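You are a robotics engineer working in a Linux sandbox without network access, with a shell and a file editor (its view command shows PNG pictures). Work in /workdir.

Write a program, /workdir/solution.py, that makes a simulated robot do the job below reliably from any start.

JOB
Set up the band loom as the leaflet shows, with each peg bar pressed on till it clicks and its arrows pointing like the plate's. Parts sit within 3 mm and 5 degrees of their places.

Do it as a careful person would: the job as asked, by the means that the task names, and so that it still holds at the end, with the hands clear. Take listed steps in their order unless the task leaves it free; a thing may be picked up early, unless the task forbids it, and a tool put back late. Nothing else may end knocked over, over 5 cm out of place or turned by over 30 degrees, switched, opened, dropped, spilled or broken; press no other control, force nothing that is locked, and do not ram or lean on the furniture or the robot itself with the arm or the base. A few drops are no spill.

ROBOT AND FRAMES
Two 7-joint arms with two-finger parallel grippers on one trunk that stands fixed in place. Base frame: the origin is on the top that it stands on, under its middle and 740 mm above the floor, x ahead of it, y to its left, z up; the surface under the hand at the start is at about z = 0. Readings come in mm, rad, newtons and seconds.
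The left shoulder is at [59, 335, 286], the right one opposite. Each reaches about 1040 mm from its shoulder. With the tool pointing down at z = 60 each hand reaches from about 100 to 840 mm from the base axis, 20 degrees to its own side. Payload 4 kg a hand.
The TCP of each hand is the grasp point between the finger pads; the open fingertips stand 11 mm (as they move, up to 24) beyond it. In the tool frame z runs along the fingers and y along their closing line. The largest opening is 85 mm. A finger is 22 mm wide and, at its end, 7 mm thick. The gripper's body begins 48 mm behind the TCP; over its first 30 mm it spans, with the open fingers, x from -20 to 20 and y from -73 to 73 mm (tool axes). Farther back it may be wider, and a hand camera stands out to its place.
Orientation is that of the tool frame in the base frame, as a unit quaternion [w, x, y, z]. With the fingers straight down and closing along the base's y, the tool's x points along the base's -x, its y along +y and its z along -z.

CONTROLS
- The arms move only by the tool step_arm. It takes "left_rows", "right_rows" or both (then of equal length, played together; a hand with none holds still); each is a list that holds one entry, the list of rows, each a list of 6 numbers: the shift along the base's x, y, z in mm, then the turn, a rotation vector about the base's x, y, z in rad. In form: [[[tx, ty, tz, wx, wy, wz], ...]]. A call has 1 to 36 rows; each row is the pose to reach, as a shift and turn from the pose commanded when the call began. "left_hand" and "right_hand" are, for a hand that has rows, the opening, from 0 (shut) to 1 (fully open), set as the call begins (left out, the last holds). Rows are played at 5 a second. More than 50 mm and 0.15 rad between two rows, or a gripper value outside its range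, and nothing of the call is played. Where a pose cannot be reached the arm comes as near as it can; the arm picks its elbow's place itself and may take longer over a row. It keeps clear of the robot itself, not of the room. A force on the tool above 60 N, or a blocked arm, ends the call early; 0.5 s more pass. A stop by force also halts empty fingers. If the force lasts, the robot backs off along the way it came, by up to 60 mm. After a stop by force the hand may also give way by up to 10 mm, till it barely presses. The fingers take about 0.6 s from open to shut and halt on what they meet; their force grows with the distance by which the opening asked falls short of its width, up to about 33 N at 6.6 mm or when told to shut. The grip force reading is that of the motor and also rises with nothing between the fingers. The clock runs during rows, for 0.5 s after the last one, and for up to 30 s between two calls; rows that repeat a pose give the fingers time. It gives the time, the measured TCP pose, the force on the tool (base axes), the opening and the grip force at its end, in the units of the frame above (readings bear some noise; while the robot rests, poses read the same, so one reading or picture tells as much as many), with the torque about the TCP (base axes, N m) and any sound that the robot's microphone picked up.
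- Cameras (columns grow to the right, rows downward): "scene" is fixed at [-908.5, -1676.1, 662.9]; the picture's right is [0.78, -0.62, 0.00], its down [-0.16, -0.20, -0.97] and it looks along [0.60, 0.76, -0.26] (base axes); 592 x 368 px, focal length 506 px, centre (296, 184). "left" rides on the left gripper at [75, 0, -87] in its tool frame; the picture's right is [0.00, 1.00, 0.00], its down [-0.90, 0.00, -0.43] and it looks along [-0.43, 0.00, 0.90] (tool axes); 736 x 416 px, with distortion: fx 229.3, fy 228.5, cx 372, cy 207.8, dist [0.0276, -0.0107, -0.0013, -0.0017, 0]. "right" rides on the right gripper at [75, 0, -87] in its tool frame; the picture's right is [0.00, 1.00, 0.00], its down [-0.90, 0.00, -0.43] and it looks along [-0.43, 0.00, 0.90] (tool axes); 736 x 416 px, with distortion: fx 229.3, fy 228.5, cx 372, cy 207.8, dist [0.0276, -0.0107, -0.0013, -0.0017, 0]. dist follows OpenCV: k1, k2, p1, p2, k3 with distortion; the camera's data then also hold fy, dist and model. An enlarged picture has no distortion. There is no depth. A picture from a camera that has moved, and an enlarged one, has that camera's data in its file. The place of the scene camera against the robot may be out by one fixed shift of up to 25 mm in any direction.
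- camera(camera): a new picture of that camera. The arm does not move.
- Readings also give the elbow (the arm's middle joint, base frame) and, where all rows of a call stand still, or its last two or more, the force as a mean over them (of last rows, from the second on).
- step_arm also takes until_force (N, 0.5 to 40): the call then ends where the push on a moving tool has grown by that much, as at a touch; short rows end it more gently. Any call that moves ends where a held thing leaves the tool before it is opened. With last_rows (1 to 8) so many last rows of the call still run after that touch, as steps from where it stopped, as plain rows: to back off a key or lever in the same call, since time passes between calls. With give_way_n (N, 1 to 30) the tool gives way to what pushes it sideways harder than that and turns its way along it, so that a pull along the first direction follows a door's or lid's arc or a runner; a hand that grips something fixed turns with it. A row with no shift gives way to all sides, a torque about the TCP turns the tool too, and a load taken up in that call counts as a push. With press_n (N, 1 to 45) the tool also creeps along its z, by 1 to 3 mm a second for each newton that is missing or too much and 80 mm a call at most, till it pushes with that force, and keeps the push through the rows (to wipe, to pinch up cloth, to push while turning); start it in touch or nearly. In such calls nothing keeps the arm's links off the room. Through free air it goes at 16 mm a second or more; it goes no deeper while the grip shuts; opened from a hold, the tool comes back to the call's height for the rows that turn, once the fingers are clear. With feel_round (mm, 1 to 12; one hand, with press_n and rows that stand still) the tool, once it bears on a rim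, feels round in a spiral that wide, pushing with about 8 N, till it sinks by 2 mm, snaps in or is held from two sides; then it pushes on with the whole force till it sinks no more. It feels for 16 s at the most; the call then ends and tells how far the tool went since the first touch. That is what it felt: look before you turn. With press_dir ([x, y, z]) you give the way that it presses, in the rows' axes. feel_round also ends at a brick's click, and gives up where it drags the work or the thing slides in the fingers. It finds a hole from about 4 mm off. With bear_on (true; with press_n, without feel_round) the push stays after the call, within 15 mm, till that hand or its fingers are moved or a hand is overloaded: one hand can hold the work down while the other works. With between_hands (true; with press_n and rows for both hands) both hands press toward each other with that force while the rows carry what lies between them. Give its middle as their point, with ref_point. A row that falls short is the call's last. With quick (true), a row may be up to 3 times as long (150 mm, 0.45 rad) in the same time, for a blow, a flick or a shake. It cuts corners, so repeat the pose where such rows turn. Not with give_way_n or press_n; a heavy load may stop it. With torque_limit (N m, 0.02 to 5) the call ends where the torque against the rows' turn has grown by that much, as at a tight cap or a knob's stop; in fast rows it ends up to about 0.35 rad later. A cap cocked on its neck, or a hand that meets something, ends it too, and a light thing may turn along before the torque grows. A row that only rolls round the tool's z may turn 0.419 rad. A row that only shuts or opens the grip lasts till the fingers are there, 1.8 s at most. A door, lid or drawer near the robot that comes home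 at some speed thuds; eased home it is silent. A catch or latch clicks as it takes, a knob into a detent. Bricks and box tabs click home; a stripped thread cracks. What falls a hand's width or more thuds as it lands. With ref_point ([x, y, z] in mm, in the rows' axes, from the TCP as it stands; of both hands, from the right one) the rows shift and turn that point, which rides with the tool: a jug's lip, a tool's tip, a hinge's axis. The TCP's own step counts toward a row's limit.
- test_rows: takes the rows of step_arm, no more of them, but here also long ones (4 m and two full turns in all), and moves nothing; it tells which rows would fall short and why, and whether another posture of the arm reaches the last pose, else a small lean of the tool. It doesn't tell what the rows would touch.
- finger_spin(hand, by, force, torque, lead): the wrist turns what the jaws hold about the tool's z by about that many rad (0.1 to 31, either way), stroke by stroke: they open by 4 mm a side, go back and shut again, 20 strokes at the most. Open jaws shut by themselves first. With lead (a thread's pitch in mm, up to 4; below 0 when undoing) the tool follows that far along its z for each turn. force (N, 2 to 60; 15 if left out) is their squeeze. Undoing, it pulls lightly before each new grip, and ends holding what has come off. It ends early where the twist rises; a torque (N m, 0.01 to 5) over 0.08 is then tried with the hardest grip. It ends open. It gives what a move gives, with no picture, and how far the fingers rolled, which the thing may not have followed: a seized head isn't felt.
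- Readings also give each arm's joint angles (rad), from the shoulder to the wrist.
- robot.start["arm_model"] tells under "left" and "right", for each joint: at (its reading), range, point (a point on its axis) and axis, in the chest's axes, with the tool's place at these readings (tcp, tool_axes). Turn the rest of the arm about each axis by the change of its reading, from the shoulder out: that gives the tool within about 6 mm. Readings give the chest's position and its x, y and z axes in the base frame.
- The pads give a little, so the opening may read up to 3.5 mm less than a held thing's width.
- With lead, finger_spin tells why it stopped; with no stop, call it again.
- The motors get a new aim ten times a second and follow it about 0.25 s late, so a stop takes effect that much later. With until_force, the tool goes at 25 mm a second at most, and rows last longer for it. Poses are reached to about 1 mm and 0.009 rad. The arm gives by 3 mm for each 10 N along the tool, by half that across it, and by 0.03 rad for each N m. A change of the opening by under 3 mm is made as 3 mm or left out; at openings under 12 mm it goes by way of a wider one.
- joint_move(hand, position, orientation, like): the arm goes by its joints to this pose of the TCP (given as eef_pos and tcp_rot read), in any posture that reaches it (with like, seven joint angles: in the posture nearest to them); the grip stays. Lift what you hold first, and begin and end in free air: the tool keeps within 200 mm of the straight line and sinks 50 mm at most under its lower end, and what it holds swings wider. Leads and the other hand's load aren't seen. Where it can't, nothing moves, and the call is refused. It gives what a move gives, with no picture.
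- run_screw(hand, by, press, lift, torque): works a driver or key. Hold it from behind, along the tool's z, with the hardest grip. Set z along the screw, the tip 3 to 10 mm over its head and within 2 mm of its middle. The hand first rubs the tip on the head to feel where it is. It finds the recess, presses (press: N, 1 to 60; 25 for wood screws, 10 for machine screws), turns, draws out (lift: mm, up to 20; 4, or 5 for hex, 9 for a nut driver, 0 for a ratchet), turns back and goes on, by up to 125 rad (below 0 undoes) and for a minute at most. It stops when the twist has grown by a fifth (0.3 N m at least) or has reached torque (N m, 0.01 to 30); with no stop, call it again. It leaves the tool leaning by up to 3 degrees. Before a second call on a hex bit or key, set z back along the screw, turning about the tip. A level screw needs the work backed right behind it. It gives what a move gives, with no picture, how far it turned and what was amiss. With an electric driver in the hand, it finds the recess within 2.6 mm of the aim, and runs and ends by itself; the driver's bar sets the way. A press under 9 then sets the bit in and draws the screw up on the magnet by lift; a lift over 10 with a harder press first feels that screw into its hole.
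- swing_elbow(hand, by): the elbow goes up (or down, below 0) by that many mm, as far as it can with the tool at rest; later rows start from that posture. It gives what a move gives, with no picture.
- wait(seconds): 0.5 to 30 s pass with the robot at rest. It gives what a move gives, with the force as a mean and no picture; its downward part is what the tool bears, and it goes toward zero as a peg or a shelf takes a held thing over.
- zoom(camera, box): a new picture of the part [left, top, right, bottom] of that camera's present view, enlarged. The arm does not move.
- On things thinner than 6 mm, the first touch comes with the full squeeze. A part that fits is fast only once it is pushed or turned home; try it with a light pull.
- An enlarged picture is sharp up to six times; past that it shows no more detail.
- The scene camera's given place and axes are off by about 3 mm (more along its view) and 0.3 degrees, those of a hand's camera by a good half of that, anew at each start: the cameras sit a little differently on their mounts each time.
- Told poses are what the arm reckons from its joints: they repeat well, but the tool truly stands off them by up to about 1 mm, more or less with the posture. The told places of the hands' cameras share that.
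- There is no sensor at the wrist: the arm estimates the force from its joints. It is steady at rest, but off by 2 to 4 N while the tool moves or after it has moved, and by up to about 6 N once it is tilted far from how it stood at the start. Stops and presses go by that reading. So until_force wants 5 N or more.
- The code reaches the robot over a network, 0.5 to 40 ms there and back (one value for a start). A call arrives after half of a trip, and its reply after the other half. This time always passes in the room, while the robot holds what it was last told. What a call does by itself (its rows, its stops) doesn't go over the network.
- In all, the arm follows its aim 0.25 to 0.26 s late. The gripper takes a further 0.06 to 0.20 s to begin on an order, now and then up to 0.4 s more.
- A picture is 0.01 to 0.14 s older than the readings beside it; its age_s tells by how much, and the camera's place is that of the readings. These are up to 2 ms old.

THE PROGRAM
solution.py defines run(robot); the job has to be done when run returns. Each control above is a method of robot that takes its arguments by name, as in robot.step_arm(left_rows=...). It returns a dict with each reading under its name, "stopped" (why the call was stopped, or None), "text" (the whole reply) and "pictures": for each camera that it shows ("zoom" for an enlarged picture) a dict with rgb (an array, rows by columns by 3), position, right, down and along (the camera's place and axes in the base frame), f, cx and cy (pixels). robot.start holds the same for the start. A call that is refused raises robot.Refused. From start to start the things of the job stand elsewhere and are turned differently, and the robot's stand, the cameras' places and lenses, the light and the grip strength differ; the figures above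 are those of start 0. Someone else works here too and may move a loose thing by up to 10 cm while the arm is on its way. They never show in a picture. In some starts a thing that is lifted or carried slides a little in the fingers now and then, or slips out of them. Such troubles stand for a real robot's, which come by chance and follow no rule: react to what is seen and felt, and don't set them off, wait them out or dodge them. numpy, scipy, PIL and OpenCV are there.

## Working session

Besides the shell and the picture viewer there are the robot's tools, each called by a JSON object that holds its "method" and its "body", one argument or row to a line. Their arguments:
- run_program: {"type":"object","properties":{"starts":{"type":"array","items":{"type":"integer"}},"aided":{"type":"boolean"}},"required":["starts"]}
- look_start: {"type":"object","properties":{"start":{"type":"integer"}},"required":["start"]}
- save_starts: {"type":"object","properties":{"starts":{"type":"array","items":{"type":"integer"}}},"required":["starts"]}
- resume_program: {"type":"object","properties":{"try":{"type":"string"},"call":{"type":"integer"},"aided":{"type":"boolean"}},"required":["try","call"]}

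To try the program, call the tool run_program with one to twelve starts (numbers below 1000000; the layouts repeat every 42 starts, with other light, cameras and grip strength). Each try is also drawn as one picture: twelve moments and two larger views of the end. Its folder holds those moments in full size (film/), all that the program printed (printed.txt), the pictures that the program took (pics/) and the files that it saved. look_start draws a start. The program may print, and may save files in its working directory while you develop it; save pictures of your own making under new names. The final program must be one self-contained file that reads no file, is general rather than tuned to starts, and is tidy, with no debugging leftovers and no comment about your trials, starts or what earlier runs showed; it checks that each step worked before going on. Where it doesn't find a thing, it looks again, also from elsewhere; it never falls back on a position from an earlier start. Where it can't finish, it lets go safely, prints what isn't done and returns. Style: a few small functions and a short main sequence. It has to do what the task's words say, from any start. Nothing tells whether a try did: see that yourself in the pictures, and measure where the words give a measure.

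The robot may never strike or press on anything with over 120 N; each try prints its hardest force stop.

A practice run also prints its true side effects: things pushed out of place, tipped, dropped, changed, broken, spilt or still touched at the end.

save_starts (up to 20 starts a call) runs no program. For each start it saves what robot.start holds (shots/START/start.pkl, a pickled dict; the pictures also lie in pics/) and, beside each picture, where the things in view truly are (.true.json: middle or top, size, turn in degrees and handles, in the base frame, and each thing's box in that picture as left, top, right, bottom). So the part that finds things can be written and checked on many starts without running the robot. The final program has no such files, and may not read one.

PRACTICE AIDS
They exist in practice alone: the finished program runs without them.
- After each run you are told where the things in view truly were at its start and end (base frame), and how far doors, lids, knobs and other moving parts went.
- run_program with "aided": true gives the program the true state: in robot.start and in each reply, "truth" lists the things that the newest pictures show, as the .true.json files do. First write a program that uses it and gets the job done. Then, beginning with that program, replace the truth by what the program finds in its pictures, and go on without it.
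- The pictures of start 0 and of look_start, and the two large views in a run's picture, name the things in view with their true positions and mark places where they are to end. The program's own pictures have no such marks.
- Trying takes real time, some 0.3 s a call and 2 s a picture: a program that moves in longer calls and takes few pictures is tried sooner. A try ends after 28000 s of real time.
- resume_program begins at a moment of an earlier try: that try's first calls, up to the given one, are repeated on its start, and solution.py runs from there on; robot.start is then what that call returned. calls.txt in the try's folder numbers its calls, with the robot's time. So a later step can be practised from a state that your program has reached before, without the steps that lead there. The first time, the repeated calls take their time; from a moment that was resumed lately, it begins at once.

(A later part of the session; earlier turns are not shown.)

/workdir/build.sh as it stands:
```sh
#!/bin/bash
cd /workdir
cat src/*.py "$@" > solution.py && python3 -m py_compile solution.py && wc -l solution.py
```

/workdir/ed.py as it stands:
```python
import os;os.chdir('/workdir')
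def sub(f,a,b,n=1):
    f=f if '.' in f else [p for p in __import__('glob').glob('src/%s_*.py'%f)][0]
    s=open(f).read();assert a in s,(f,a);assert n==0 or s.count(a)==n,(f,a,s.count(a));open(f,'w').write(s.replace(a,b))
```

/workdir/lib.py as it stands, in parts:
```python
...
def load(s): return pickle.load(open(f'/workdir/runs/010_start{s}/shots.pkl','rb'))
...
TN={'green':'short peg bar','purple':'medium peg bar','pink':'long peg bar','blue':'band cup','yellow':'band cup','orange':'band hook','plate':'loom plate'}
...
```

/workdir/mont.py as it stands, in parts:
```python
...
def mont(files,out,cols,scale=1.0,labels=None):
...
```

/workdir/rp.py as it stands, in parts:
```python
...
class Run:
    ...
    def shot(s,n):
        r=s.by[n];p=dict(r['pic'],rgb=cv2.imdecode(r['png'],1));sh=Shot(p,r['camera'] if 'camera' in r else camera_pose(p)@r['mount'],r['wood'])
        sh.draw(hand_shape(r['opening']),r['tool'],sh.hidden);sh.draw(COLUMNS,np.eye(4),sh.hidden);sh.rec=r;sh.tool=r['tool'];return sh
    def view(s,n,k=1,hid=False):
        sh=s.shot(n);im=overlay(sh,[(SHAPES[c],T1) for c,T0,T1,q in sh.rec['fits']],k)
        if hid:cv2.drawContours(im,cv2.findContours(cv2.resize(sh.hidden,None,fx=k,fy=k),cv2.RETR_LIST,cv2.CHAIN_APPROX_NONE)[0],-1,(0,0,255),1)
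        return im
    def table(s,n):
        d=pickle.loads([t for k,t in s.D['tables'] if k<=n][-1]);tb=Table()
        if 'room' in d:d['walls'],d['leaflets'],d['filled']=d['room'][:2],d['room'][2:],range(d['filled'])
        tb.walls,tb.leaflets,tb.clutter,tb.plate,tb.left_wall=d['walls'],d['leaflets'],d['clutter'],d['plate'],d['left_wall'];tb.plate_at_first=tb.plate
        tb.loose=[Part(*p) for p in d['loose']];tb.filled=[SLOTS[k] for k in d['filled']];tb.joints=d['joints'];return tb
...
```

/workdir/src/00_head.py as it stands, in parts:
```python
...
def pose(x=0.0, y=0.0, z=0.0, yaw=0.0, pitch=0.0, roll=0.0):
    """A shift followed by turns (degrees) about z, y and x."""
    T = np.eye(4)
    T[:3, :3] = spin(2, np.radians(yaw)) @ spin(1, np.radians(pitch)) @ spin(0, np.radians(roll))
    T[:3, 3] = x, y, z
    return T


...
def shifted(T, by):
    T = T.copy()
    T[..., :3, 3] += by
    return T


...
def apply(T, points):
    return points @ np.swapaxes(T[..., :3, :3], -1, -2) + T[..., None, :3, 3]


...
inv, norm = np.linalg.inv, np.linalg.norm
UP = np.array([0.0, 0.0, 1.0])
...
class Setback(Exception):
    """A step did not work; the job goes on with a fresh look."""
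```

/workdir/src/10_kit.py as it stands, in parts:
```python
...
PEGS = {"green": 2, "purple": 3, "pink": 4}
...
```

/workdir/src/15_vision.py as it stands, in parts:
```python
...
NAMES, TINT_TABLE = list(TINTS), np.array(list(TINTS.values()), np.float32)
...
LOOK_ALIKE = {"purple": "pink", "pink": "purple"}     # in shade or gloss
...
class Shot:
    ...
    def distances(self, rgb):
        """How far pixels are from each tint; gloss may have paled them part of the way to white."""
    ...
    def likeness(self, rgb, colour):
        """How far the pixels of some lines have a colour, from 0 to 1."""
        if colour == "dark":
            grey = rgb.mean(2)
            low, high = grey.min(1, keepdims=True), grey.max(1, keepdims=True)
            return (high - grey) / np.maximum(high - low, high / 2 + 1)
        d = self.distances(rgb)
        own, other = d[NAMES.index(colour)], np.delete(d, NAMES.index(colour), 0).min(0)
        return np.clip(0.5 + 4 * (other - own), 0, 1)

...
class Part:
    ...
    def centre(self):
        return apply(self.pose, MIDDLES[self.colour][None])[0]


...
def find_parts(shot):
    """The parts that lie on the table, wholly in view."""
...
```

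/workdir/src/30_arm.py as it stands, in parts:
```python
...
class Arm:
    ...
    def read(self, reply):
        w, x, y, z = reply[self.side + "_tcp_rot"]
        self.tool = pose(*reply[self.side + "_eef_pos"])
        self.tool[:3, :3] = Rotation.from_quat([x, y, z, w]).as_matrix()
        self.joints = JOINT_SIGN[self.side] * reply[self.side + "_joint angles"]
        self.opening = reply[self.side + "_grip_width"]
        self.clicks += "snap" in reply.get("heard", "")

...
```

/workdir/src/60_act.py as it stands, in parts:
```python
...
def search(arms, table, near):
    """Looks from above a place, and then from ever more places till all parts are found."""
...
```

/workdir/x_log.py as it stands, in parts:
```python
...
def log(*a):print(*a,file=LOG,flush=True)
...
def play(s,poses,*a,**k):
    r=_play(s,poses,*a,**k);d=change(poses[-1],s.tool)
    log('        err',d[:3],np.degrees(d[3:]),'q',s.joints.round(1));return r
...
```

View /workdir/v/a.png

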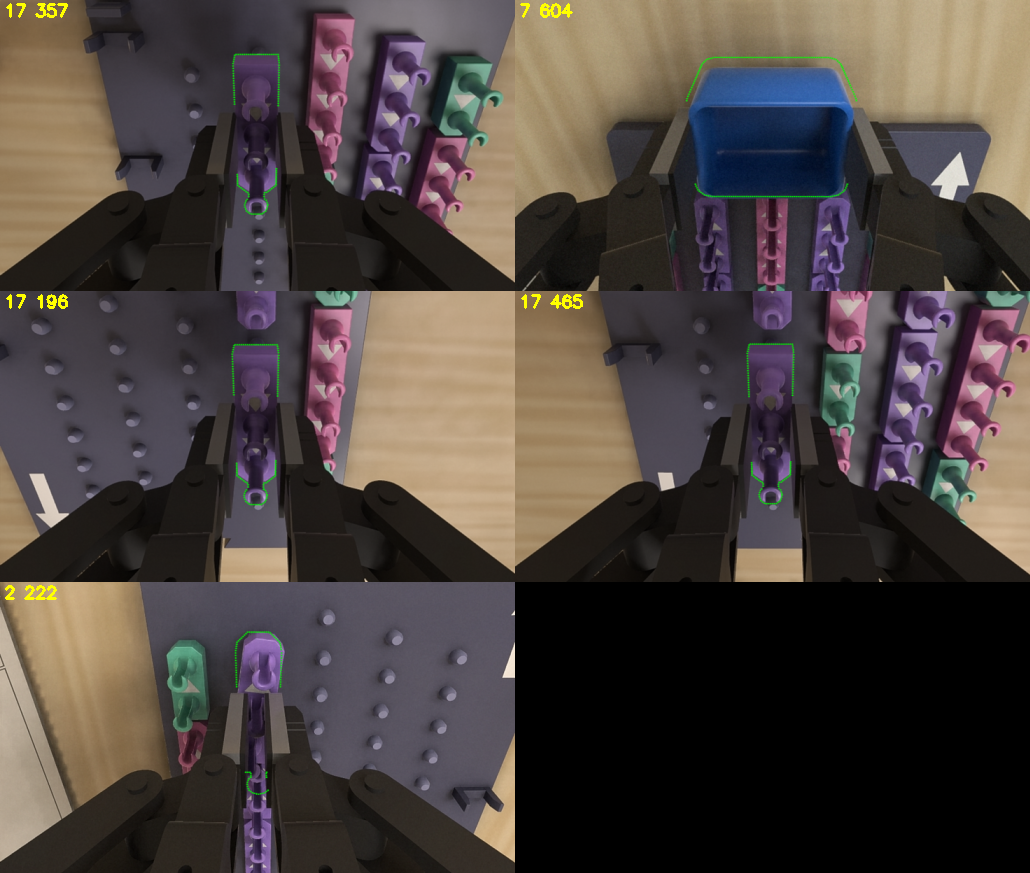

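```bash
cd /workdir && cat > t2.py <<'E'
from rp import *
import re
for name in('018_start17','019_start17'):
    R=Run(name);L=open(R.dir+'/log.txt').read()
    for blk in re.split(r'\n(?===)',L):
        m=re.match(r'== SEAT (purple) (\w+)',blk)
        if not m or 'sits_in_hand' not in blk:continue
        c=m[1];ns=[int(n) for n in re.findall(r'   pic (\d+)',blk)];r0=R.by[ns[0]]
        T0=min([T1 for cc,T,T1,q in r0['fits'] if cc==c],key=lambda T:norm(T[:2,3]-r0['tool'][:2,3]))
        r,T,T1,q=[(R.by[n],T,T1,q) for n in ns for cc,T,T1,q in R.by[n]['fits'] if cc==c and T is not T1][0]
        tr=lambda r,P:min([t for t in r['truth'] if t['name']==TN[c]],key=lambda t:norm(np.array(t['centre'])-P[:3,3]-13*UP))
        e=lambda r,P:(apply(inv(P),np.array([tr(r,P)['centre']]))[0]-(0,0,13)).round(1)
        print(name,r['n'],m[2],'tail' if r0['tool'][:3,0]@T0[:3,0]<0 else 'nose',e(r0,T0),e(r,T),tr(r,T).get('tilt'),(inv(T)@T1)[0,3].round(1),re.findall(r"_hand': 0.0\} \[[^\]]*\] F \[[^\]]*\] w [\d.]+ ([\d.]+)",blk)[:1])
E
python3 t2.py
```

```text
018_start17 151 right tail [-2.6 -0.2 -0. ] [-2.6 -0.8  0.4] 0 -2.3 ['44.0']
018_start17 183 right tail [0.3 0.  0. ] [-0.  -0.3 -2.4] 0 -1.7 ['43.9']
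018_start17 225 right nose [-0.6 -0.3  0. ] [-0.3  0.2  0.2] 0 0.3 ['44.0']
018_start17 357 left tail [-2.3  0.3  0. ] [-2.7  0.7  0. ] 0 -2.6 ['43.8']
018_start17 378 left nose [-0.2 -0.1  0. ] [0.2 0.1 0.3] 2 0.1 ['43.5']
018_start17 436 right nose [-0.9  0.2  0. ] [-0.  -0.5 -0.1] 0 -0.1 ['43.3']
018_start17 483 right nose [ 0.8 -0.6  0. ] [ 0.7 -0.4  0.2] 0 0.7 ['44.0']
019_start17 149 right tail [ 0.2  0.6 -0. ] [ 0.6 -0.6  0.3] 0 0.3 ['43.5']
019_start17 196 left tail [-2.6 -0.3  0. ] [-2.6 -0.2 -0.4] 1 -2.8 ['43.6']
019_start17 247 right tail [ 0.5  0.6 -0. ] [ 0.3 -0.   0.6] 0 0.5 ['43.4']
019_start17 295 right tail [-0.6  0.1  0. ] [-0.5 -0.3  0.1] 0 -1.1 ['43.6']
019_start17 433 left nose [-0.1 -0.3  0. ] [-0.3 -0.1 -0.2] 0 -0.1 ['43.6']
019_start17 465 left tail [-2.8  0.  -0. ] [-2.2  0.  -0.4] 0 -2.9 ['43.6']
019_start17 488 left nose [-0.5 -0.4  0. ] [ 0.3  0.1 -0.2] 0 -0.0 ['43.7']
019_start17 529 right nose [-0.4 -0.1  0. ] [-0.3 -0.   0.8] 0 0.0 ['43.9']
```

```bash
cd /workdir && cat > t_acc.py <<'E'
from rp import *
import sys
from multiprocessing import Pool
def one(name):
    R=Run(name);out=[]
    for r in R.D['shots']:
        up=[(c,T1) for c,T0,T1,q in r['fits'] if T0 is T1 and r['tool'][2,3]<110 and norm(Part(c,T1).centre[:2]-r['tool'][:2,3])<50]
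        if not up or not r['truth']:continue
        sh=R.shot(r['n']);c,T=up[0]
        P=[p for p in find_parts(sh) if p.colour==c and norm(p.pose[:3,3]-T[:3,3])<10]
        if not P:out.append((name,r['n'],c,'miss',np.ones(3)*9,0));continue
        p=P[0];mid=np.array([27,1,6.5]) if c=='orange' else np.array([5,0,13]) if c not in PEGS else np.array([0,0,13])
        E=[apply(inv(p.pose),np.array([t['centre']]))[0]-mid for t in r['truth'] if t['name']==TN[c]]
        E=[e for e in E if norm(e)<9]
        if E:out.append((name,r['n'],c,'lie' if p.pose[2,2]<.9 else 'nose' if r['tool'][:3,0]@p.pose[:3,0]>0 else 'tail',E[0],p.score))
    return out
with Pool(2) as P:O=sum(P.map(one,sys.argv[1:]),[])
for k in sorted({o[2:4] for o in O}):
    E=np.array([o[4] for o in O if o[2:4]==k]);print(*k,len(E),'mean',E.mean(0),'sd',E.std(0),'max',abs(E).max(0),'score %.2f'%min(o[5] for o in O if o[2:4]==k))
print([(o[0],o[1],o[2],o[4].round(1).tolist()) for o in O if abs(o[4]).max()>2.1][:8])
E
python3 - <<'E'
from ed import *
sub('15','''        d = self.distances(rgb)
        own, other = d[NAMES.index(colour)], np.delete(d, NAMES.index(colour), 0).min(0)
        return np.clip(0.5 + 4 * (other - own), 0, 1)''','''        d, own = self.distances(rgb), np.isin(NAMES, (colour, LOOK_ALIKE.get(colour, colour)))
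        return np.clip(0.5 + 4 * (d[~own].min(0) - d[own].min(0)), 0, 1)''')
E
python3 t_acc.py $(cd runs; ls -d 018_* 019_*)
```

```text
blue nose 7 mean [0.49 0.19 0.  ] sd [0.71 0.63 0.  ] max [1.39 1.03 0.  ] score 0.91
blue tail 3 mean [0.3  0.29 0.  ] sd [0.4  0.19 0.  ] max [0.84 0.48 0.  ] score 0.90
green lie 42 mean [ 0.01  0.   -0.05] sd [0.45 0.   0.47] max [0.98 0.   1.23] score 0.92
green nose 20 mean [-0.3   0.05  0.  ] sd [0.42 0.4  0.  ] max [1.15 0.8  0.  ] score 0.96
green tail 14 mean [-0.1  -0.07  0.  ] sd [0.43 0.46 0.  ] max [0.75 1.26 0.  ] score 0.94
orange nose 6 mean [ 0.24 -0.01  0.5 ] sd [0.4  0.88 0.  ] max [0.68 1.86 0.5 ] score 0.90
orange tail 8 mean [0.08 0.11 0.5 ] sd [0.83 0.82 0.  ] max [1.4  1.61 0.5 ] score 0.92
pink lie 35 mean [ 0.13  0.   -0.08] sd [0.44 0.   0.61] max [0.88 0.   1.31] score 0.92
pink nose 18 mean [ 0.08 -0.05  0.  ] sd [0.44 0.41 0.  ] max [0.92 0.8  0.  ] score 0.95
pink tail 13 mean [-0.26 -0.19  0.  ] sd [0.44 0.51 0.  ] max [0.92 1.09 0.  ] score 0.95
purple lie 73 mean [ 0.03  0.   -0.12] sd [0.47 0.   0.51] max [1.31 0.   1.26] score 0.91
purple nose 32 mean [-0.01 -0.12  0.  ] sd [0.42 0.34 0.  ] max [0.79 0.93 0.  ] score 0.96
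purple tail 34 mean [-0.29  0.15  0.  ] sd [0.41 0.31 0.  ] max [1.15 0.65 0.  ] score 0.95
yellow nose 4 mean [-0.59 -0.02 -0.  ] sd [0.35 0.38 0.  ] max [1.03 0.59 0.  ] score 0.95
yellow tail 5 mean [ 0.27  0.24 -0.  ] sd [0.86 0.33 0.  ] max [1.38 0.78 0.  ] score 0.93
[]
```

```bash
cd /workdir && cat > x_drop.py <<'E'

_go_over=go_over;SEATS=[0];RND=[None]
def go_over(arms,table,choice,tools,opening,margin=1.5,but=None):
    arm=_go_over(arms,table,choice,tools,opening,margin,but)
    if RND[0] is None:RND[0]=np.random.default_rng(int(abs(table.plate[0,3]*1000)))
    if arm.load and margin==0:
        SEATS[0]+=1
        if SEATS[0]%4==3:
            d=np.r_[RND[0].uniform(-30,30,2),15]+np.r_[(table.plate[:2,3]-arm.aim[:2,3])*.4,0]
            arm.play([shifted(arm.aim,d)@pose(yaw=RND[0].uniform(-25,25))]);log('!! INJECT',arm.load.colour,len(table.filled),arm.tool[:3,3].round())
            arm.play([arm.aim],arm.opening+10);raise Setback('injected')
    return arm
E
./build.sh x_log.py x_drop.py
```

```text
1775 solution.py
```

{"method": "run_program", "body": {
  "starts": [10,13,14,16],
  "aided": true
}}

```text
start 10: the program ran to its end; ended at 1191 s after 796 calls; force stops 0; side effects: none; picture: runs/020_start10/film.png
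truly, at the start (base frame, mm): loom plate middle [401.0, -27.0, 11.0], turned -89.0 degrees; band cup middle [434.0, 187.0, 13.0], turned -1.0 degrees; band cup middle [268.0, -338.0, 13.0], turned -109.0 degrees; band hook middle [270.0, -87.0, 7.0], turned -93.0 degrees; short peg bar middle [481.0, -225.0, 8.0], turned -139.0 degrees; long peg bar middle [131.0, -146.0, 8.0], turned -105.0 degrees; short peg bar middle [351.0, -408.0, 8.0], turned -178.0 degrees; medium peg bar middle [461.0, -289.0, 8.0], turned -175.0 degrees; medium peg bar middle [383.0, -212.0, 8.0], turned -42.0 degrees; medium peg bar middle [160.0, 353.0, 8.0], turned 99.0 degrees; long peg bar middle [551.0, -366.0, 8.0], turned -158.0 degrees; short peg bar middle [179.0, -294.0, 8.0], turned 169.0 degrees; long peg bar middle [303.0, 277.0, 8.0], turned -173.0 degrees; medium peg bar middle [592.0, 214.0, 8.0], turned -78.0 degrees; medium peg bar middle [503.0, 269.0, 8.0], turned -150.0 degrees; medium peg bar middle [426.0, 333.0, 8.0], turned 159.0 degrees
truly, at the end (base frame, mm): loom plate middle [395.0, -22.0, 11.0], turned -89.0 degrees; band cup middle [434.0, 187.0, 13.0], turned -1.0 degrees; band cup middle [268.0, -338.0, 13.0], turned -109.0 degrees; band hook middle [230.0, -224.0, 7.0], turned -93.0 degrees; short peg bar middle [471.0, 39.0, 22.0], turned -89.0 degrees; long peg bar middle [407.0, 38.0, 22.0], turned -89.0 degrees; short peg bar middle [343.0, 36.0, 22.0], turned -89.0 degrees; medium peg bar middle [440.0, -21.0, 22.0], turned -89.0 degrees; medium peg bar middle [439.0, 39.0, 22.0], turned -89.0 degrees; medium peg bar middle [376.0, -23.0, 22.0], turned -89.0 degrees; long peg bar middle [344.0, -24.0, 22.0], turned -88.0 degrees; short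 peg bar middle [408.0, -22.0, 22.0], turned -89.0 degrees; long peg bar middle [410.0, -82.0, 22.0], turned -89.0 degrees; medium peg bar middle [386.0, -29.0, 21.0], turned -86.0 degrees; medium peg bar middle [442.0, -81.0, 22.0], turned -89.0 degrees; medium peg bar middle [375.0, 37.0, 22.0], turned -89.0 degrees
Setback: the part is not where it was
Setback: the part is not where it was
Setback: injected
Setback: injected
Setback: injected
Setback: injected
Setback: stopped in row 6 (right hand): the held thing left the tool
Setback: injected
Setback: the grip missed
Not in place: {'purple': 1, 'orange': 1, 'blue': 1, 'yellow': 1}

start 13: the program ran to its end; ended at 1248 s after 868 calls; force stops 0; side effects: none; picture: runs/020_start13/film.png
truly, at the start (base frame, mm): loom plate middle [362.0, 173.0, 11.0], turned -94.0 degrees; band cup middle [506.0, 463.0, 13.0], turned 142.0 degrees; band cup middle [234.0, -124.0, 13.0], turned -84.0 degrees; band hook middle [306.0, -62.0, 7.0], turned 174.0 degrees; short peg bar middle [184.0, 86.0, 8.0], turned -163.0 degrees; long peg bar middle [572.0, -125.0, 8.0], turned 93.0 degrees; short peg bar middle [390.0, -239.0, 8.0], turned 128.0 degrees; medium peg bar middle [115.0, 60.0, 8.0], turned -37.0 degrees; medium peg bar middle [461.0, -122.0, 8.0], turned -60.0 degrees; medium peg bar middle [403.0, 538.0, 8.0], turned -20.0 degrees; long peg bar middle [243.0, -263.0, 8.0], turned -172.0 degrees; short peg bar middle [279.0, -201.0, 8.0], turned 124.0 degrees; long peg bar middle [342.0, 425.0, 8.0], turned 156.0 degrees; medium peg bar middle [138.0, 483.0, 8.0], turned 38.0 degrees; medium peg bar middle [377.0, 353.0, 8.0], turned 27.0 degrees; medium peg bar middle [246.0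, 452.0, 8.0], turned 127.0 degrees
truly, at the end (base frame, mm): loom plate middle [357.0, 174.0, 11.0], turned -95.0 degrees; band cup middle [383.0, 317.0, 13.0], turned 86.0 degrees; band cup middle [358.0, 32.0, 13.0], turned -95.0 degrees; band hook middle [279.0, 207.0, 19.0], turned -95.0 degrees; short peg bar middle [438.0, 228.0, 22.0], turned -95.0 degrees; long peg bar middle [306.0, 178.0, 22.0], turned -95.0 degrees; short peg bar middle [311.0, 238.0, 22.0], turned -95.0 degrees; medium peg bar middle [333.0, 116.0, 22.0], turned -95.0 degrees; medium peg bar middle [397.0, 111.0, 22.0], turned -95.0 degrees; medium peg bar middle [343.0, 235.0, 22.0], turned -95.0 degrees; long peg bar middle [365.0, 113.0, 22.0], turned -95.0 degrees; short peg bar middle [370.0, 173.0, 22.0], turned -94.0 degrees; long peg bar middle [434.0, 168.0, 22.0], turned -95.0 degrees; medium peg bar middle [338.0, 176.0, 22.0], turned -95.0 degrees; medium peg bar middle [407.0, 230.0, 22.0], turned -95.0 degrees; medium peg bar middle [402.0, 170.0, 22.0], turned -95.0 degrees
Setback: the grip missed
Setback: injected
Setback: injected
Setback: injected
Setback: injected
Setback: injected
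Setback: injected
The loom is set up.

start 14: the program ran to its end; ended at 1139 s after 809 calls; force stops 0; side effects: none; picture: runs/020_start14/film.png
truly, at the start (base frame, mm): loom plate middle [375.0, 150.0, 11.0], turned -90.0 degrees; band cup middle [272.0, -35.0, 13.0], turned -168.0 degrees; band hook middle [486.0, 365.0, 7.0], turned 75.0 degrees; short peg bar middle [346.0, -91.0, 8.0], turned 25.0 degrees; long peg bar middle [229.0, -203.0, 8.0], turned 50.0 degrees; short peg bar middle [466.0, -47.0, 8.0], turned 43.0 degrees; medium peg bar middle [546.0, -192.0, 8.0], turned 130.0 degrees; medium peg bar middle [185.0, 181.0, 8.0], turned 35.0 degrees; medium peg bar middle [137.0, 262.0, 8.0], turned 119.0 degrees; long peg bar middle [332.0, -196.0, 8.0], turned -65.0 degrees; short peg bar middle [450.0, -166.0, 8.0], turned -156.0 degrees; medium peg bar middle [317.0, 462.0, 8.0], turned 96.0 degrees; medium peg bar middle [444.0, 480.0, 8.0], turned 173.0 degrees; medium peg bar middle [289.0, 603.0, 8.0], turned -69.0 degrees; short peg bar middle [619.0, 468.0, 8.0], turned -33.0 degrees; long peg bar middle [364.0, 342.0, 13.0], turned -104.0 degrees
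truly, at the end (base frame, mm): loom plate middle [370.0, 148.0, 11.0], turned -90.0 degrees; band cup middle [113.0, 457.0, 13.0], turned 140.0 degrees; band cup middle [272.0, -35.0, 13.0], turned -168.0 degrees; band hook middle [486.0, 365.0, 7.0], turned 75.0 degrees; short peg bar middle [319.0, 208.0, 22.0], turned -90.0 degrees; long peg bar middle [382.0, 88.0, 22.0], turned -90.0 degrees; short peg bar middle [383.0, 148.0, 22.0], turned -90.0 degrees; medium peg bar middle [351.0, 208.0, 22.0], turned -90.0 degrees; medium peg bar middle [415.0, 208.0, 22.0], turned -90.0 degrees; medium peg bar middle [350.0, 88.0, 22.0], turned -91.0 degrees; long peg bar middle [383.0, 208.0, 22.0], turned -90.0 degrees; short peg bar middle [447.0, 208.0, 22.0], turned -90.0 degrees; long peg bar middle [319.0, 148.0, 22.0], turned -90.0 degrees; medium peg bar middle [415.0, 148.0, 22.0], turned -90.0 degrees; medium peg bar middle [414.0, 88.0, 22.0], turned -90.0 degrees; medium peg bar middle [351.0, 148.0, 22.0], turned -90.0 degrees
Setback: stopped in row 3 (right hand): the held thing left the tool
Setback: stopped in row 6 (right hand): the held thing left the tool
Setback: the grip missed
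Setback: injected
Setback: injected
Setback: stopped in row 4 (left hand): the held thing left the tool
Setback: injected
Setback: the part is not where it was
Setback: injected
Setback: injected
Not in place: {'green': 1, 'orange': 1, 'blue': 1, 'yellow': 1}

start 16: the program ran to its end; ended at 1325 s after 903 calls; force stops 0; side effects: none; picture: runs/020_start16/film.png
truly, at the start (base frame, mm): loom plate middle [375.0, 50.0, 11.0], turned -90.0 degrees; band cup middle [381.0, 447.0, 13.0], turned 1.0 degrees; band cup middle [405.0, -164.0, 13.0], turned -168.0 degrees; band hook middle [193.0, 351.0, 7.0], turned 34.0 degrees; short peg bar middle [466.0, -310.0, 8.0], turned 13.0 degrees; long peg bar middle [337.0, -157.0, 8.0], turned -79.0 degrees; medium peg bar middle [366.0, -282.0, 8.0], turned 65.0 degrees; medium peg bar middle [556.0, -205.0, 8.0], turned 38.0 degrees; medium peg bar middle [419.0, 368.0, 8.0], turned -92.0 degrees; long peg bar middle [243.0, -168.0, 8.0], turned -135.0 degrees; short peg bar middle [298.0, -347.0, 8.0], turned 9.0 degrees; long peg bar middle [352.0, 289.0, 8.0], turned -4.0 degrees; medium peg bar middle [335.0, 340.0, 8.0], turned 10.0 degrees; medium peg bar middle [151.0, 85.0, 8.0], turned 99.0 degrees; short peg bar middle [365.0, 516.0, 8.0], turned -170.0 degrees; long peg bar middle [165.0, 253.0, 8.0], turned 20.0 degrees
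truly, at the end (base frame, mm): loom plate middle [365.0, 33.0, 11.0], turned -90.0 degrees; band cup middle [381.0, 447.0, 13.0], turned 1.0 degrees; band cup middle [405.0, -164.0, 13.0], turned -168.0 degrees; band hook middle [193.0, 351.0, 7.0], turned 34.0 degrees; short peg bar middle [378.0, 33.0, 22.0], turned -90.0 degrees; long peg bar middle [442.0, 33.0, 22.0], turned -90.0 degrees; short peg bar middle [442.0, -27.0, 22.0], turned -90.0 degrees; medium peg bar middle [346.0, 33.0, 22.0], turned -90.0 degrees; medium peg bar middle [410.0, -27.0, 22.0], turned -90.0 degrees; medium peg bar middle [346.0, 93.0, 22.0], turned -90.0 degrees; long peg bar middle [378.0, -27.0, 22.0], turned -90.0 degrees; short peg bar middle [314.0, 93.0, 22.0], turned -90.0 degrees; long peg bar middle [378.0, 93.0, 22.0], turned -89.0 degrees; medium peg bar middle [410.0, 33.0, 22.0], turned -90.0 degrees; medium peg bar middle [410.0, 93.0, 22.0], turned -90.0 degrees; medium peg bar middle [366.0, 17.0, 26.0], turned -94.0 degrees
Setback: injected
Setback: injected
Setback: injected
Setback: injected
Setback: stopped in row 6 (left hand): the held thing left the tool
Setback: the grip missed
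Setback: the grip missed
Setback: the grip missed
Setback: the grip missed
Setback: the grip missed
Setback: the grip missed
Setback: the grip missed
Setback: the grip missed
Setback: the grip missed
Setback: the grip missed
Not in place: {'purple': 1, 'orange': 1, 'blue': 1, 'yellow': 1}
```

```bash
cd /workdir && for s in 10 14 16; do echo "--- $s"; W=150 ./lg 020_start$s | grep '^!! SET\|^!! INJ\|^identify\|^== SHIFT\|False' | sed "s/'make_move', //g;s/array//;s/np.float64//" | tail -n $((s==16?16:12)); done; python3 - <<'E'
from rp import *
ims=[];lab=[]
for s in(10,14,16):
    R=Run('020_start%d'%s);Z=[r['n'] for r in R.D['shots'] if r['pic']['f']>300 and not r['fits'] and r['n']>600];print(s,Z[-12:])
    for n in Z[-2:]:ims.append(R.view(n));lab.append('%d %d'%(s,n))
mont(ims,'v/a.png',2,.9,lab)
E
```

```text
--- 10
identify_askew ('!!', 'purple', ([396.43, -34.75,  14.3 ,  90.19,  -1.39, -40.77]), (0.79)) cpu2.2
== SHIFT purple right [396. -35.  14.  90.  -1. -41.] -> [ 413. -248.    6.   90.   -1.  -41.] tool [382. -70.  50. -90.  52. 180.] cost8.4 filled 14 
!! SETBACK the grip missed ['take', 'clasp', 'check']
identify_askew ('!!', 'purple', ([399.24, -27.08,  19.29,  93.34,  -3.02, -71.82]), (0.88)) cpu2.3
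== SHIFT orange left [270. -60.  -0. -93.  -0.   0.] -> [ 230. -196.    0.  -93.   -0.    0.] tool [ 270.  -60.   27.  -93.    0. -180.] cost1.7 fille
== SHIFT orange left [269. -59.  -0.  87.   0.   0.] -> [ 230. -196.    0.   87.    0.    0.] tool [ 269.  -59.   27.  -93.    0. -180.] cost1.3 fille
next_move False cpu1.6
next_move False cpu1.6
next_move False cpu1.6
next_move False cpu1.9
next_move False cpu1.7
next_move False cpu1.7
--- 14
== SHIFT purple left [386. 135.  37.  68.  -2.  -1.] -> [231.  47.   1.  38.  -2.  -1.] tool [ 386.  135.   63. -112.    0. -180.] cost1.9 filled 11 c
== SHIFT pink right [161. 588.   8. -66.  -0.  90.] -> [292. 552.   8. -66.  -0.  90.] tool [158. 566.  26. 114. -52. 180.] cost12.2 filled 13 cpu51
== SHIFT green right [ 211.  259.    8. -143.   -0.   90.] -> [ 163.  138.    8. -143.   -0.   90.] tool [206. 265.  27. 127. -13. 180.] cost9.4 fille
!! INJECT green 14 [359.  94. 110.]
!! SETBACK injected ['seat', 'go_over']
identify_askew ('!!', 'green', ([359.03,  99.73,  20.75,  88.96,   1.39,  83.28]), (0.89)) cpu1.6
next_move False cpu1.0
next_move False cpu1.0
next_move False cpu1.0
next_move False cpu1.0
next_move False cpu1.0
next_move False cpu1.0
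--- 16
== SHIFT purple left [358.  21.  18.  80.  -9.  45.] -> [ 199. -110.   10.   50.   -9.   45.] tool [363.  30.  58. -10. -13. 180.] cost5.9 filled 12 c
!! SETBACK the grip missed ['take', 'clasp', 'check']
identify_askew ('!!', 'purple', ([352.69,  11.13,  23.14,  90.06,   3.76,  93.55]), (0.83)) cpu2.4
== SHIFT purple left [353.  11.  23.  90.   4.  94.] -> [ 194. -112.   10.   60.    4.   94.] tool [ 347.  -21.   50. -135.   13. -180.] cost7.9 fille
!! SETBACK the grip missed ['take', 'clasp', 'check']
identify_askew ('!!', 'purple', ([353.18,  11.59,  20.85,  90.42,   3.29,  86.27]), (0.82)) cpu2.2
== SHIFT purple left [353.  12.  21.  90.   3.  86.] -> [217. -17.   9.  90.   3.  86.] tool [345. -25.  41.  45. -26. 180.] cost8.7 filled 12 cpu76
!! SETBACK the grip missed ['take', 'clasp', 'check']
identify_askew ('!!', 'purple', ([357.85,  17.89,  15.13,  84.11,  -5.31,  44.46]), (0.82)) cpu2.3
== SHIFT green left [ 368.  503.    8. -170.   -0.   90.] -> [401. 320.   8. 160.  -0.  90.] tool [367. 511.  27. -80.  13. 180.] cost7.9 filled 13 cp
next_move False cpu2.5
next_move False cpu2.3
next_move False cpu2.5
next_move False cpu2.5
next_move False cpu2.4
next_move False cpu2.4
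10 [605, 635, 676, 694, 697, 700, 736, 738, 741, 756, 759, 762]
14 [628, 630, 633, 668, 698, 740, 783, 785, 787]
16 [749, 763, 765, 768, 781, 784, 787, 806, 808, 810, 840, 882]
```

View /workdir/v/a.png

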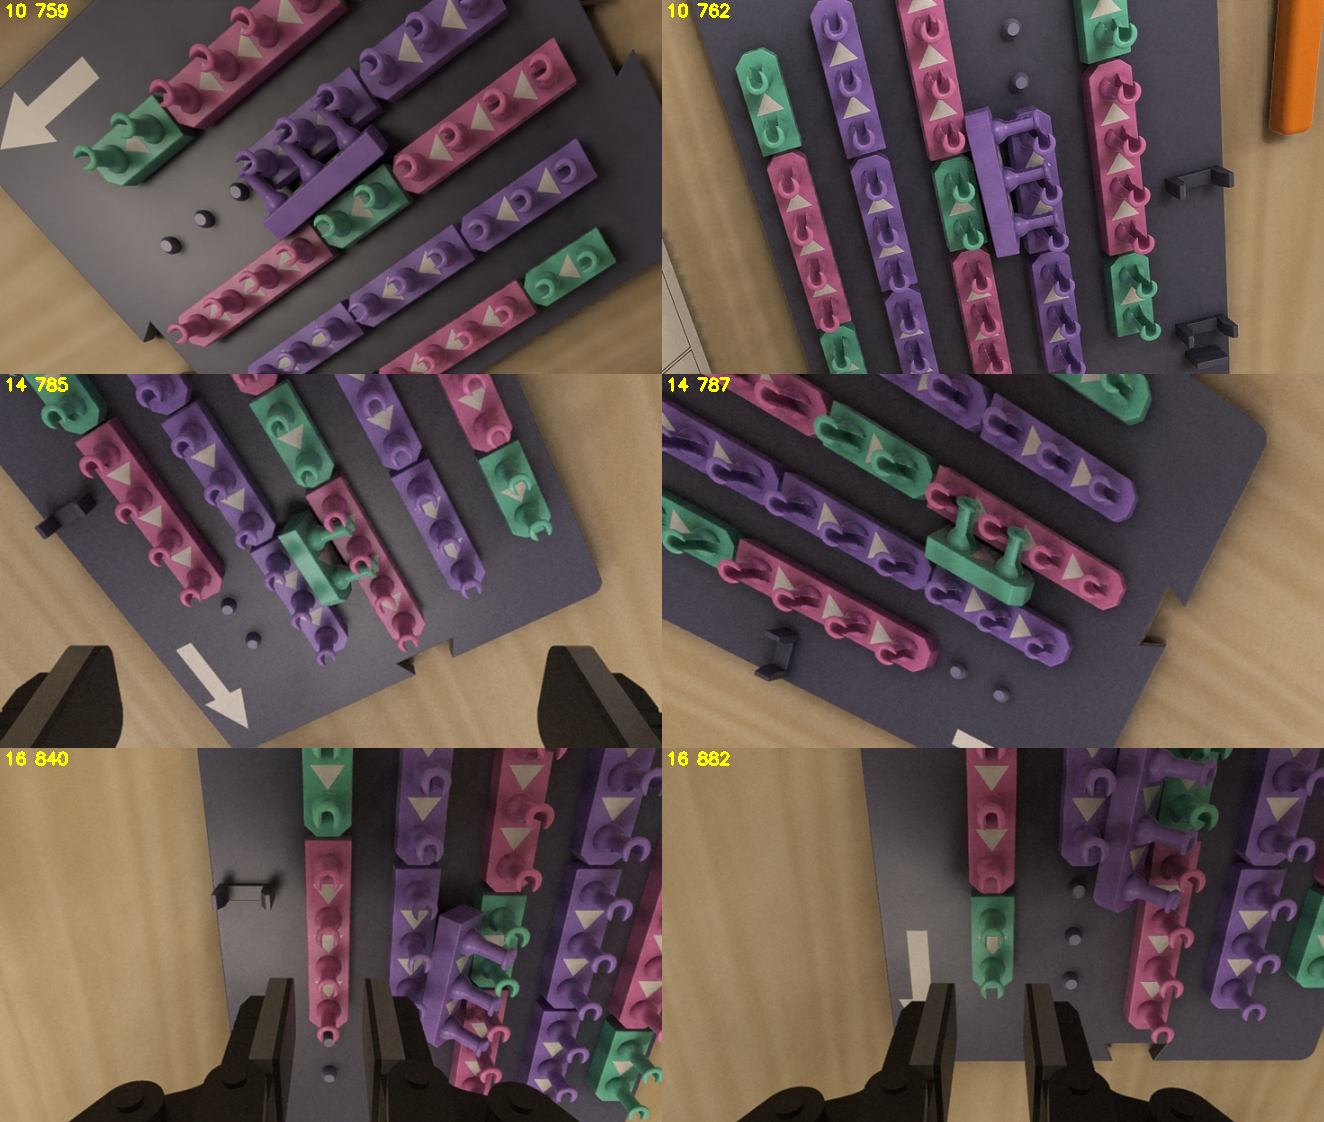

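```bash
cd /workdir && cat > t_slip.py <<'E'
from rp import *
import re,sys
for name in sys.argv[1:]:
    R=Run(name);L=open(R.dir+'/log.txt').read()
    for blk in re.split(r'\n(?===)',L):
        m=re.search(r'#(\d+) t([\d.]+) (\w+) \w n(\d+) [^\[]*\[([^\]]*)\][^\n]*held thing left',blk)
        if not m:continue
        tb=R.table(int(m[1]));p=np.array(m[5].split(),float);t0=float(re.findall(r"t([\d.]+) step_ \w n2 \{'\w+_hand': 0.0\}",blk)[0])
        c=blk.split()[2];new=re.findall(r"\('%s', \[([^\]]*)\], [\d.]+, 'new'"%c,blk)
        loc=lambda p:apply(inv(tb.plate),np.r_[p[:2],0][None])[0,:2].round()
        print(name[:3],name[9:],blk.split()[1],c,'dt%.1f'%(float(m[2])-t0),'z',p[2],'tool',loc(p),'land',loc(np.array(new[0].split(','),float)) if new else '?', 'ASKEW'*('identify_askew' in blk))
E
python3 t_slip.py $(cd runs; ls -d 017_* 018_* 019_* 020_*) | sed 's/  */ /g'; for s in 10 13 14 16; do grep '^!! INJ\|^identify\|^!! SETBACK the grip m\|^== SHIFT' runs/020_start$s/log.txt | awk '{printf "%s ", ($2=="INJECT")?"\n I-"$3$4:($1=="identify_askew")?"a":($2=="SHIFT")?"S":"miss"}'; echo; done
```

```text
017 2 FLIP green dt5.6 z 92.9 tool [263. 56.] land [318. 20.] 
017 2 SEAT purple dt3.6 z 90.0 tool [-72. 107.] land [-146. 115.] 
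017 2 SEAT green dt3.0 z 87.8 tool [72. 19.] land [148. 31.] 
017 3 SEAT purple dt1.9 z 88.4 tool [ 27. -154.] land [ 28. -154.] 
017 5 FLIP pink dt3.3 z 148.7 tool [314. 156.] land ? 
018 11 FLIP purple dt2.0 z 82.9 tool [-248. -191.] land [-239. -192.] 
018 11 SEAT purple dt4.4 z 89.3 tool [ -7. 199.] land [ 25. 223.] 
018 17 SEAT purple dt1.6 z 89.6 tool [ -9. 150.] land [ -9. 149.] 
018 7 SHIFT pink dt4.7 z 88.6 tool [-287. -37.] land [-300. -38.] 
018 7 SHIFT green dt1.7 z 87.5 tool [-329. -305.] land [-386. -327.] 
018 7 SEAT blue dt8.0 z 90.6 tool [200. 126.] land [158. 55.] 
019 12 FLIP green dt1.9 z 86.1 tool [300. 26.] land [298. -4.] 
019 17 FLIP purple dt4.3 z 96.7 tool [-43. 248.] land [-106. 242.] 
019 17 SEAT purple dt2.9 z 92.2 tool [-22. -49.] land [ -7. -121.] 
019 17 FLIP purple dt3.5 z 84.3 tool [ 10. -226.] land [ 37. -249.] 
019 17 SEAT pink dt3.3 z 108.9 tool [ 74. 105.] land [ 83. 135.] 
019 37 SHIFT pink dt3.6 z 81.3 tool [ 172. -136.] land [ 177. -117.] 
020 10 SHIFT purple dt1.8 z 102.4 tool [58. 10.] land ? ASKEW
020 14 FLIP green dt7.9 z 54.0 tool [216. 48.] land [212. 64.] 
020 14 FLIP green dt1.5 z 81.9 tool [257. -23.] land [242. -29.] 
020 14 SEAT green dt2.8 z 92.7 tool [64. 45.] land [142. 67.] 
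020 16 SHIFT purple dt2.7 z 89.5 tool [ 72. -38.] land ? ASKEW

 I-green2 a S 
 I-purple5 a S 
 I-pink8 a S S 
 I-purple11 a S S a S 
 I-purple14 a S miss a S S 
miss 
 I-green2 a S 
 I-purple5 a S 
 I-pink8 a S S 
 I-purple11 a S S S 
 I-green14 a S 
 I-yellow17 
miss 
 I-green2 a S 
 I-purple5 a S S 
 I-pink8 a S S S 
 I-purple11 a S S S 
 I-green14 a 

 I-green2 a S 
 I-purple5 a S 
 I-pink8 a S S 
 I-purple11 a S a S miss a S miss a S miss a S miss a S miss a S miss a S miss a S miss a S miss a S miss a S 
```

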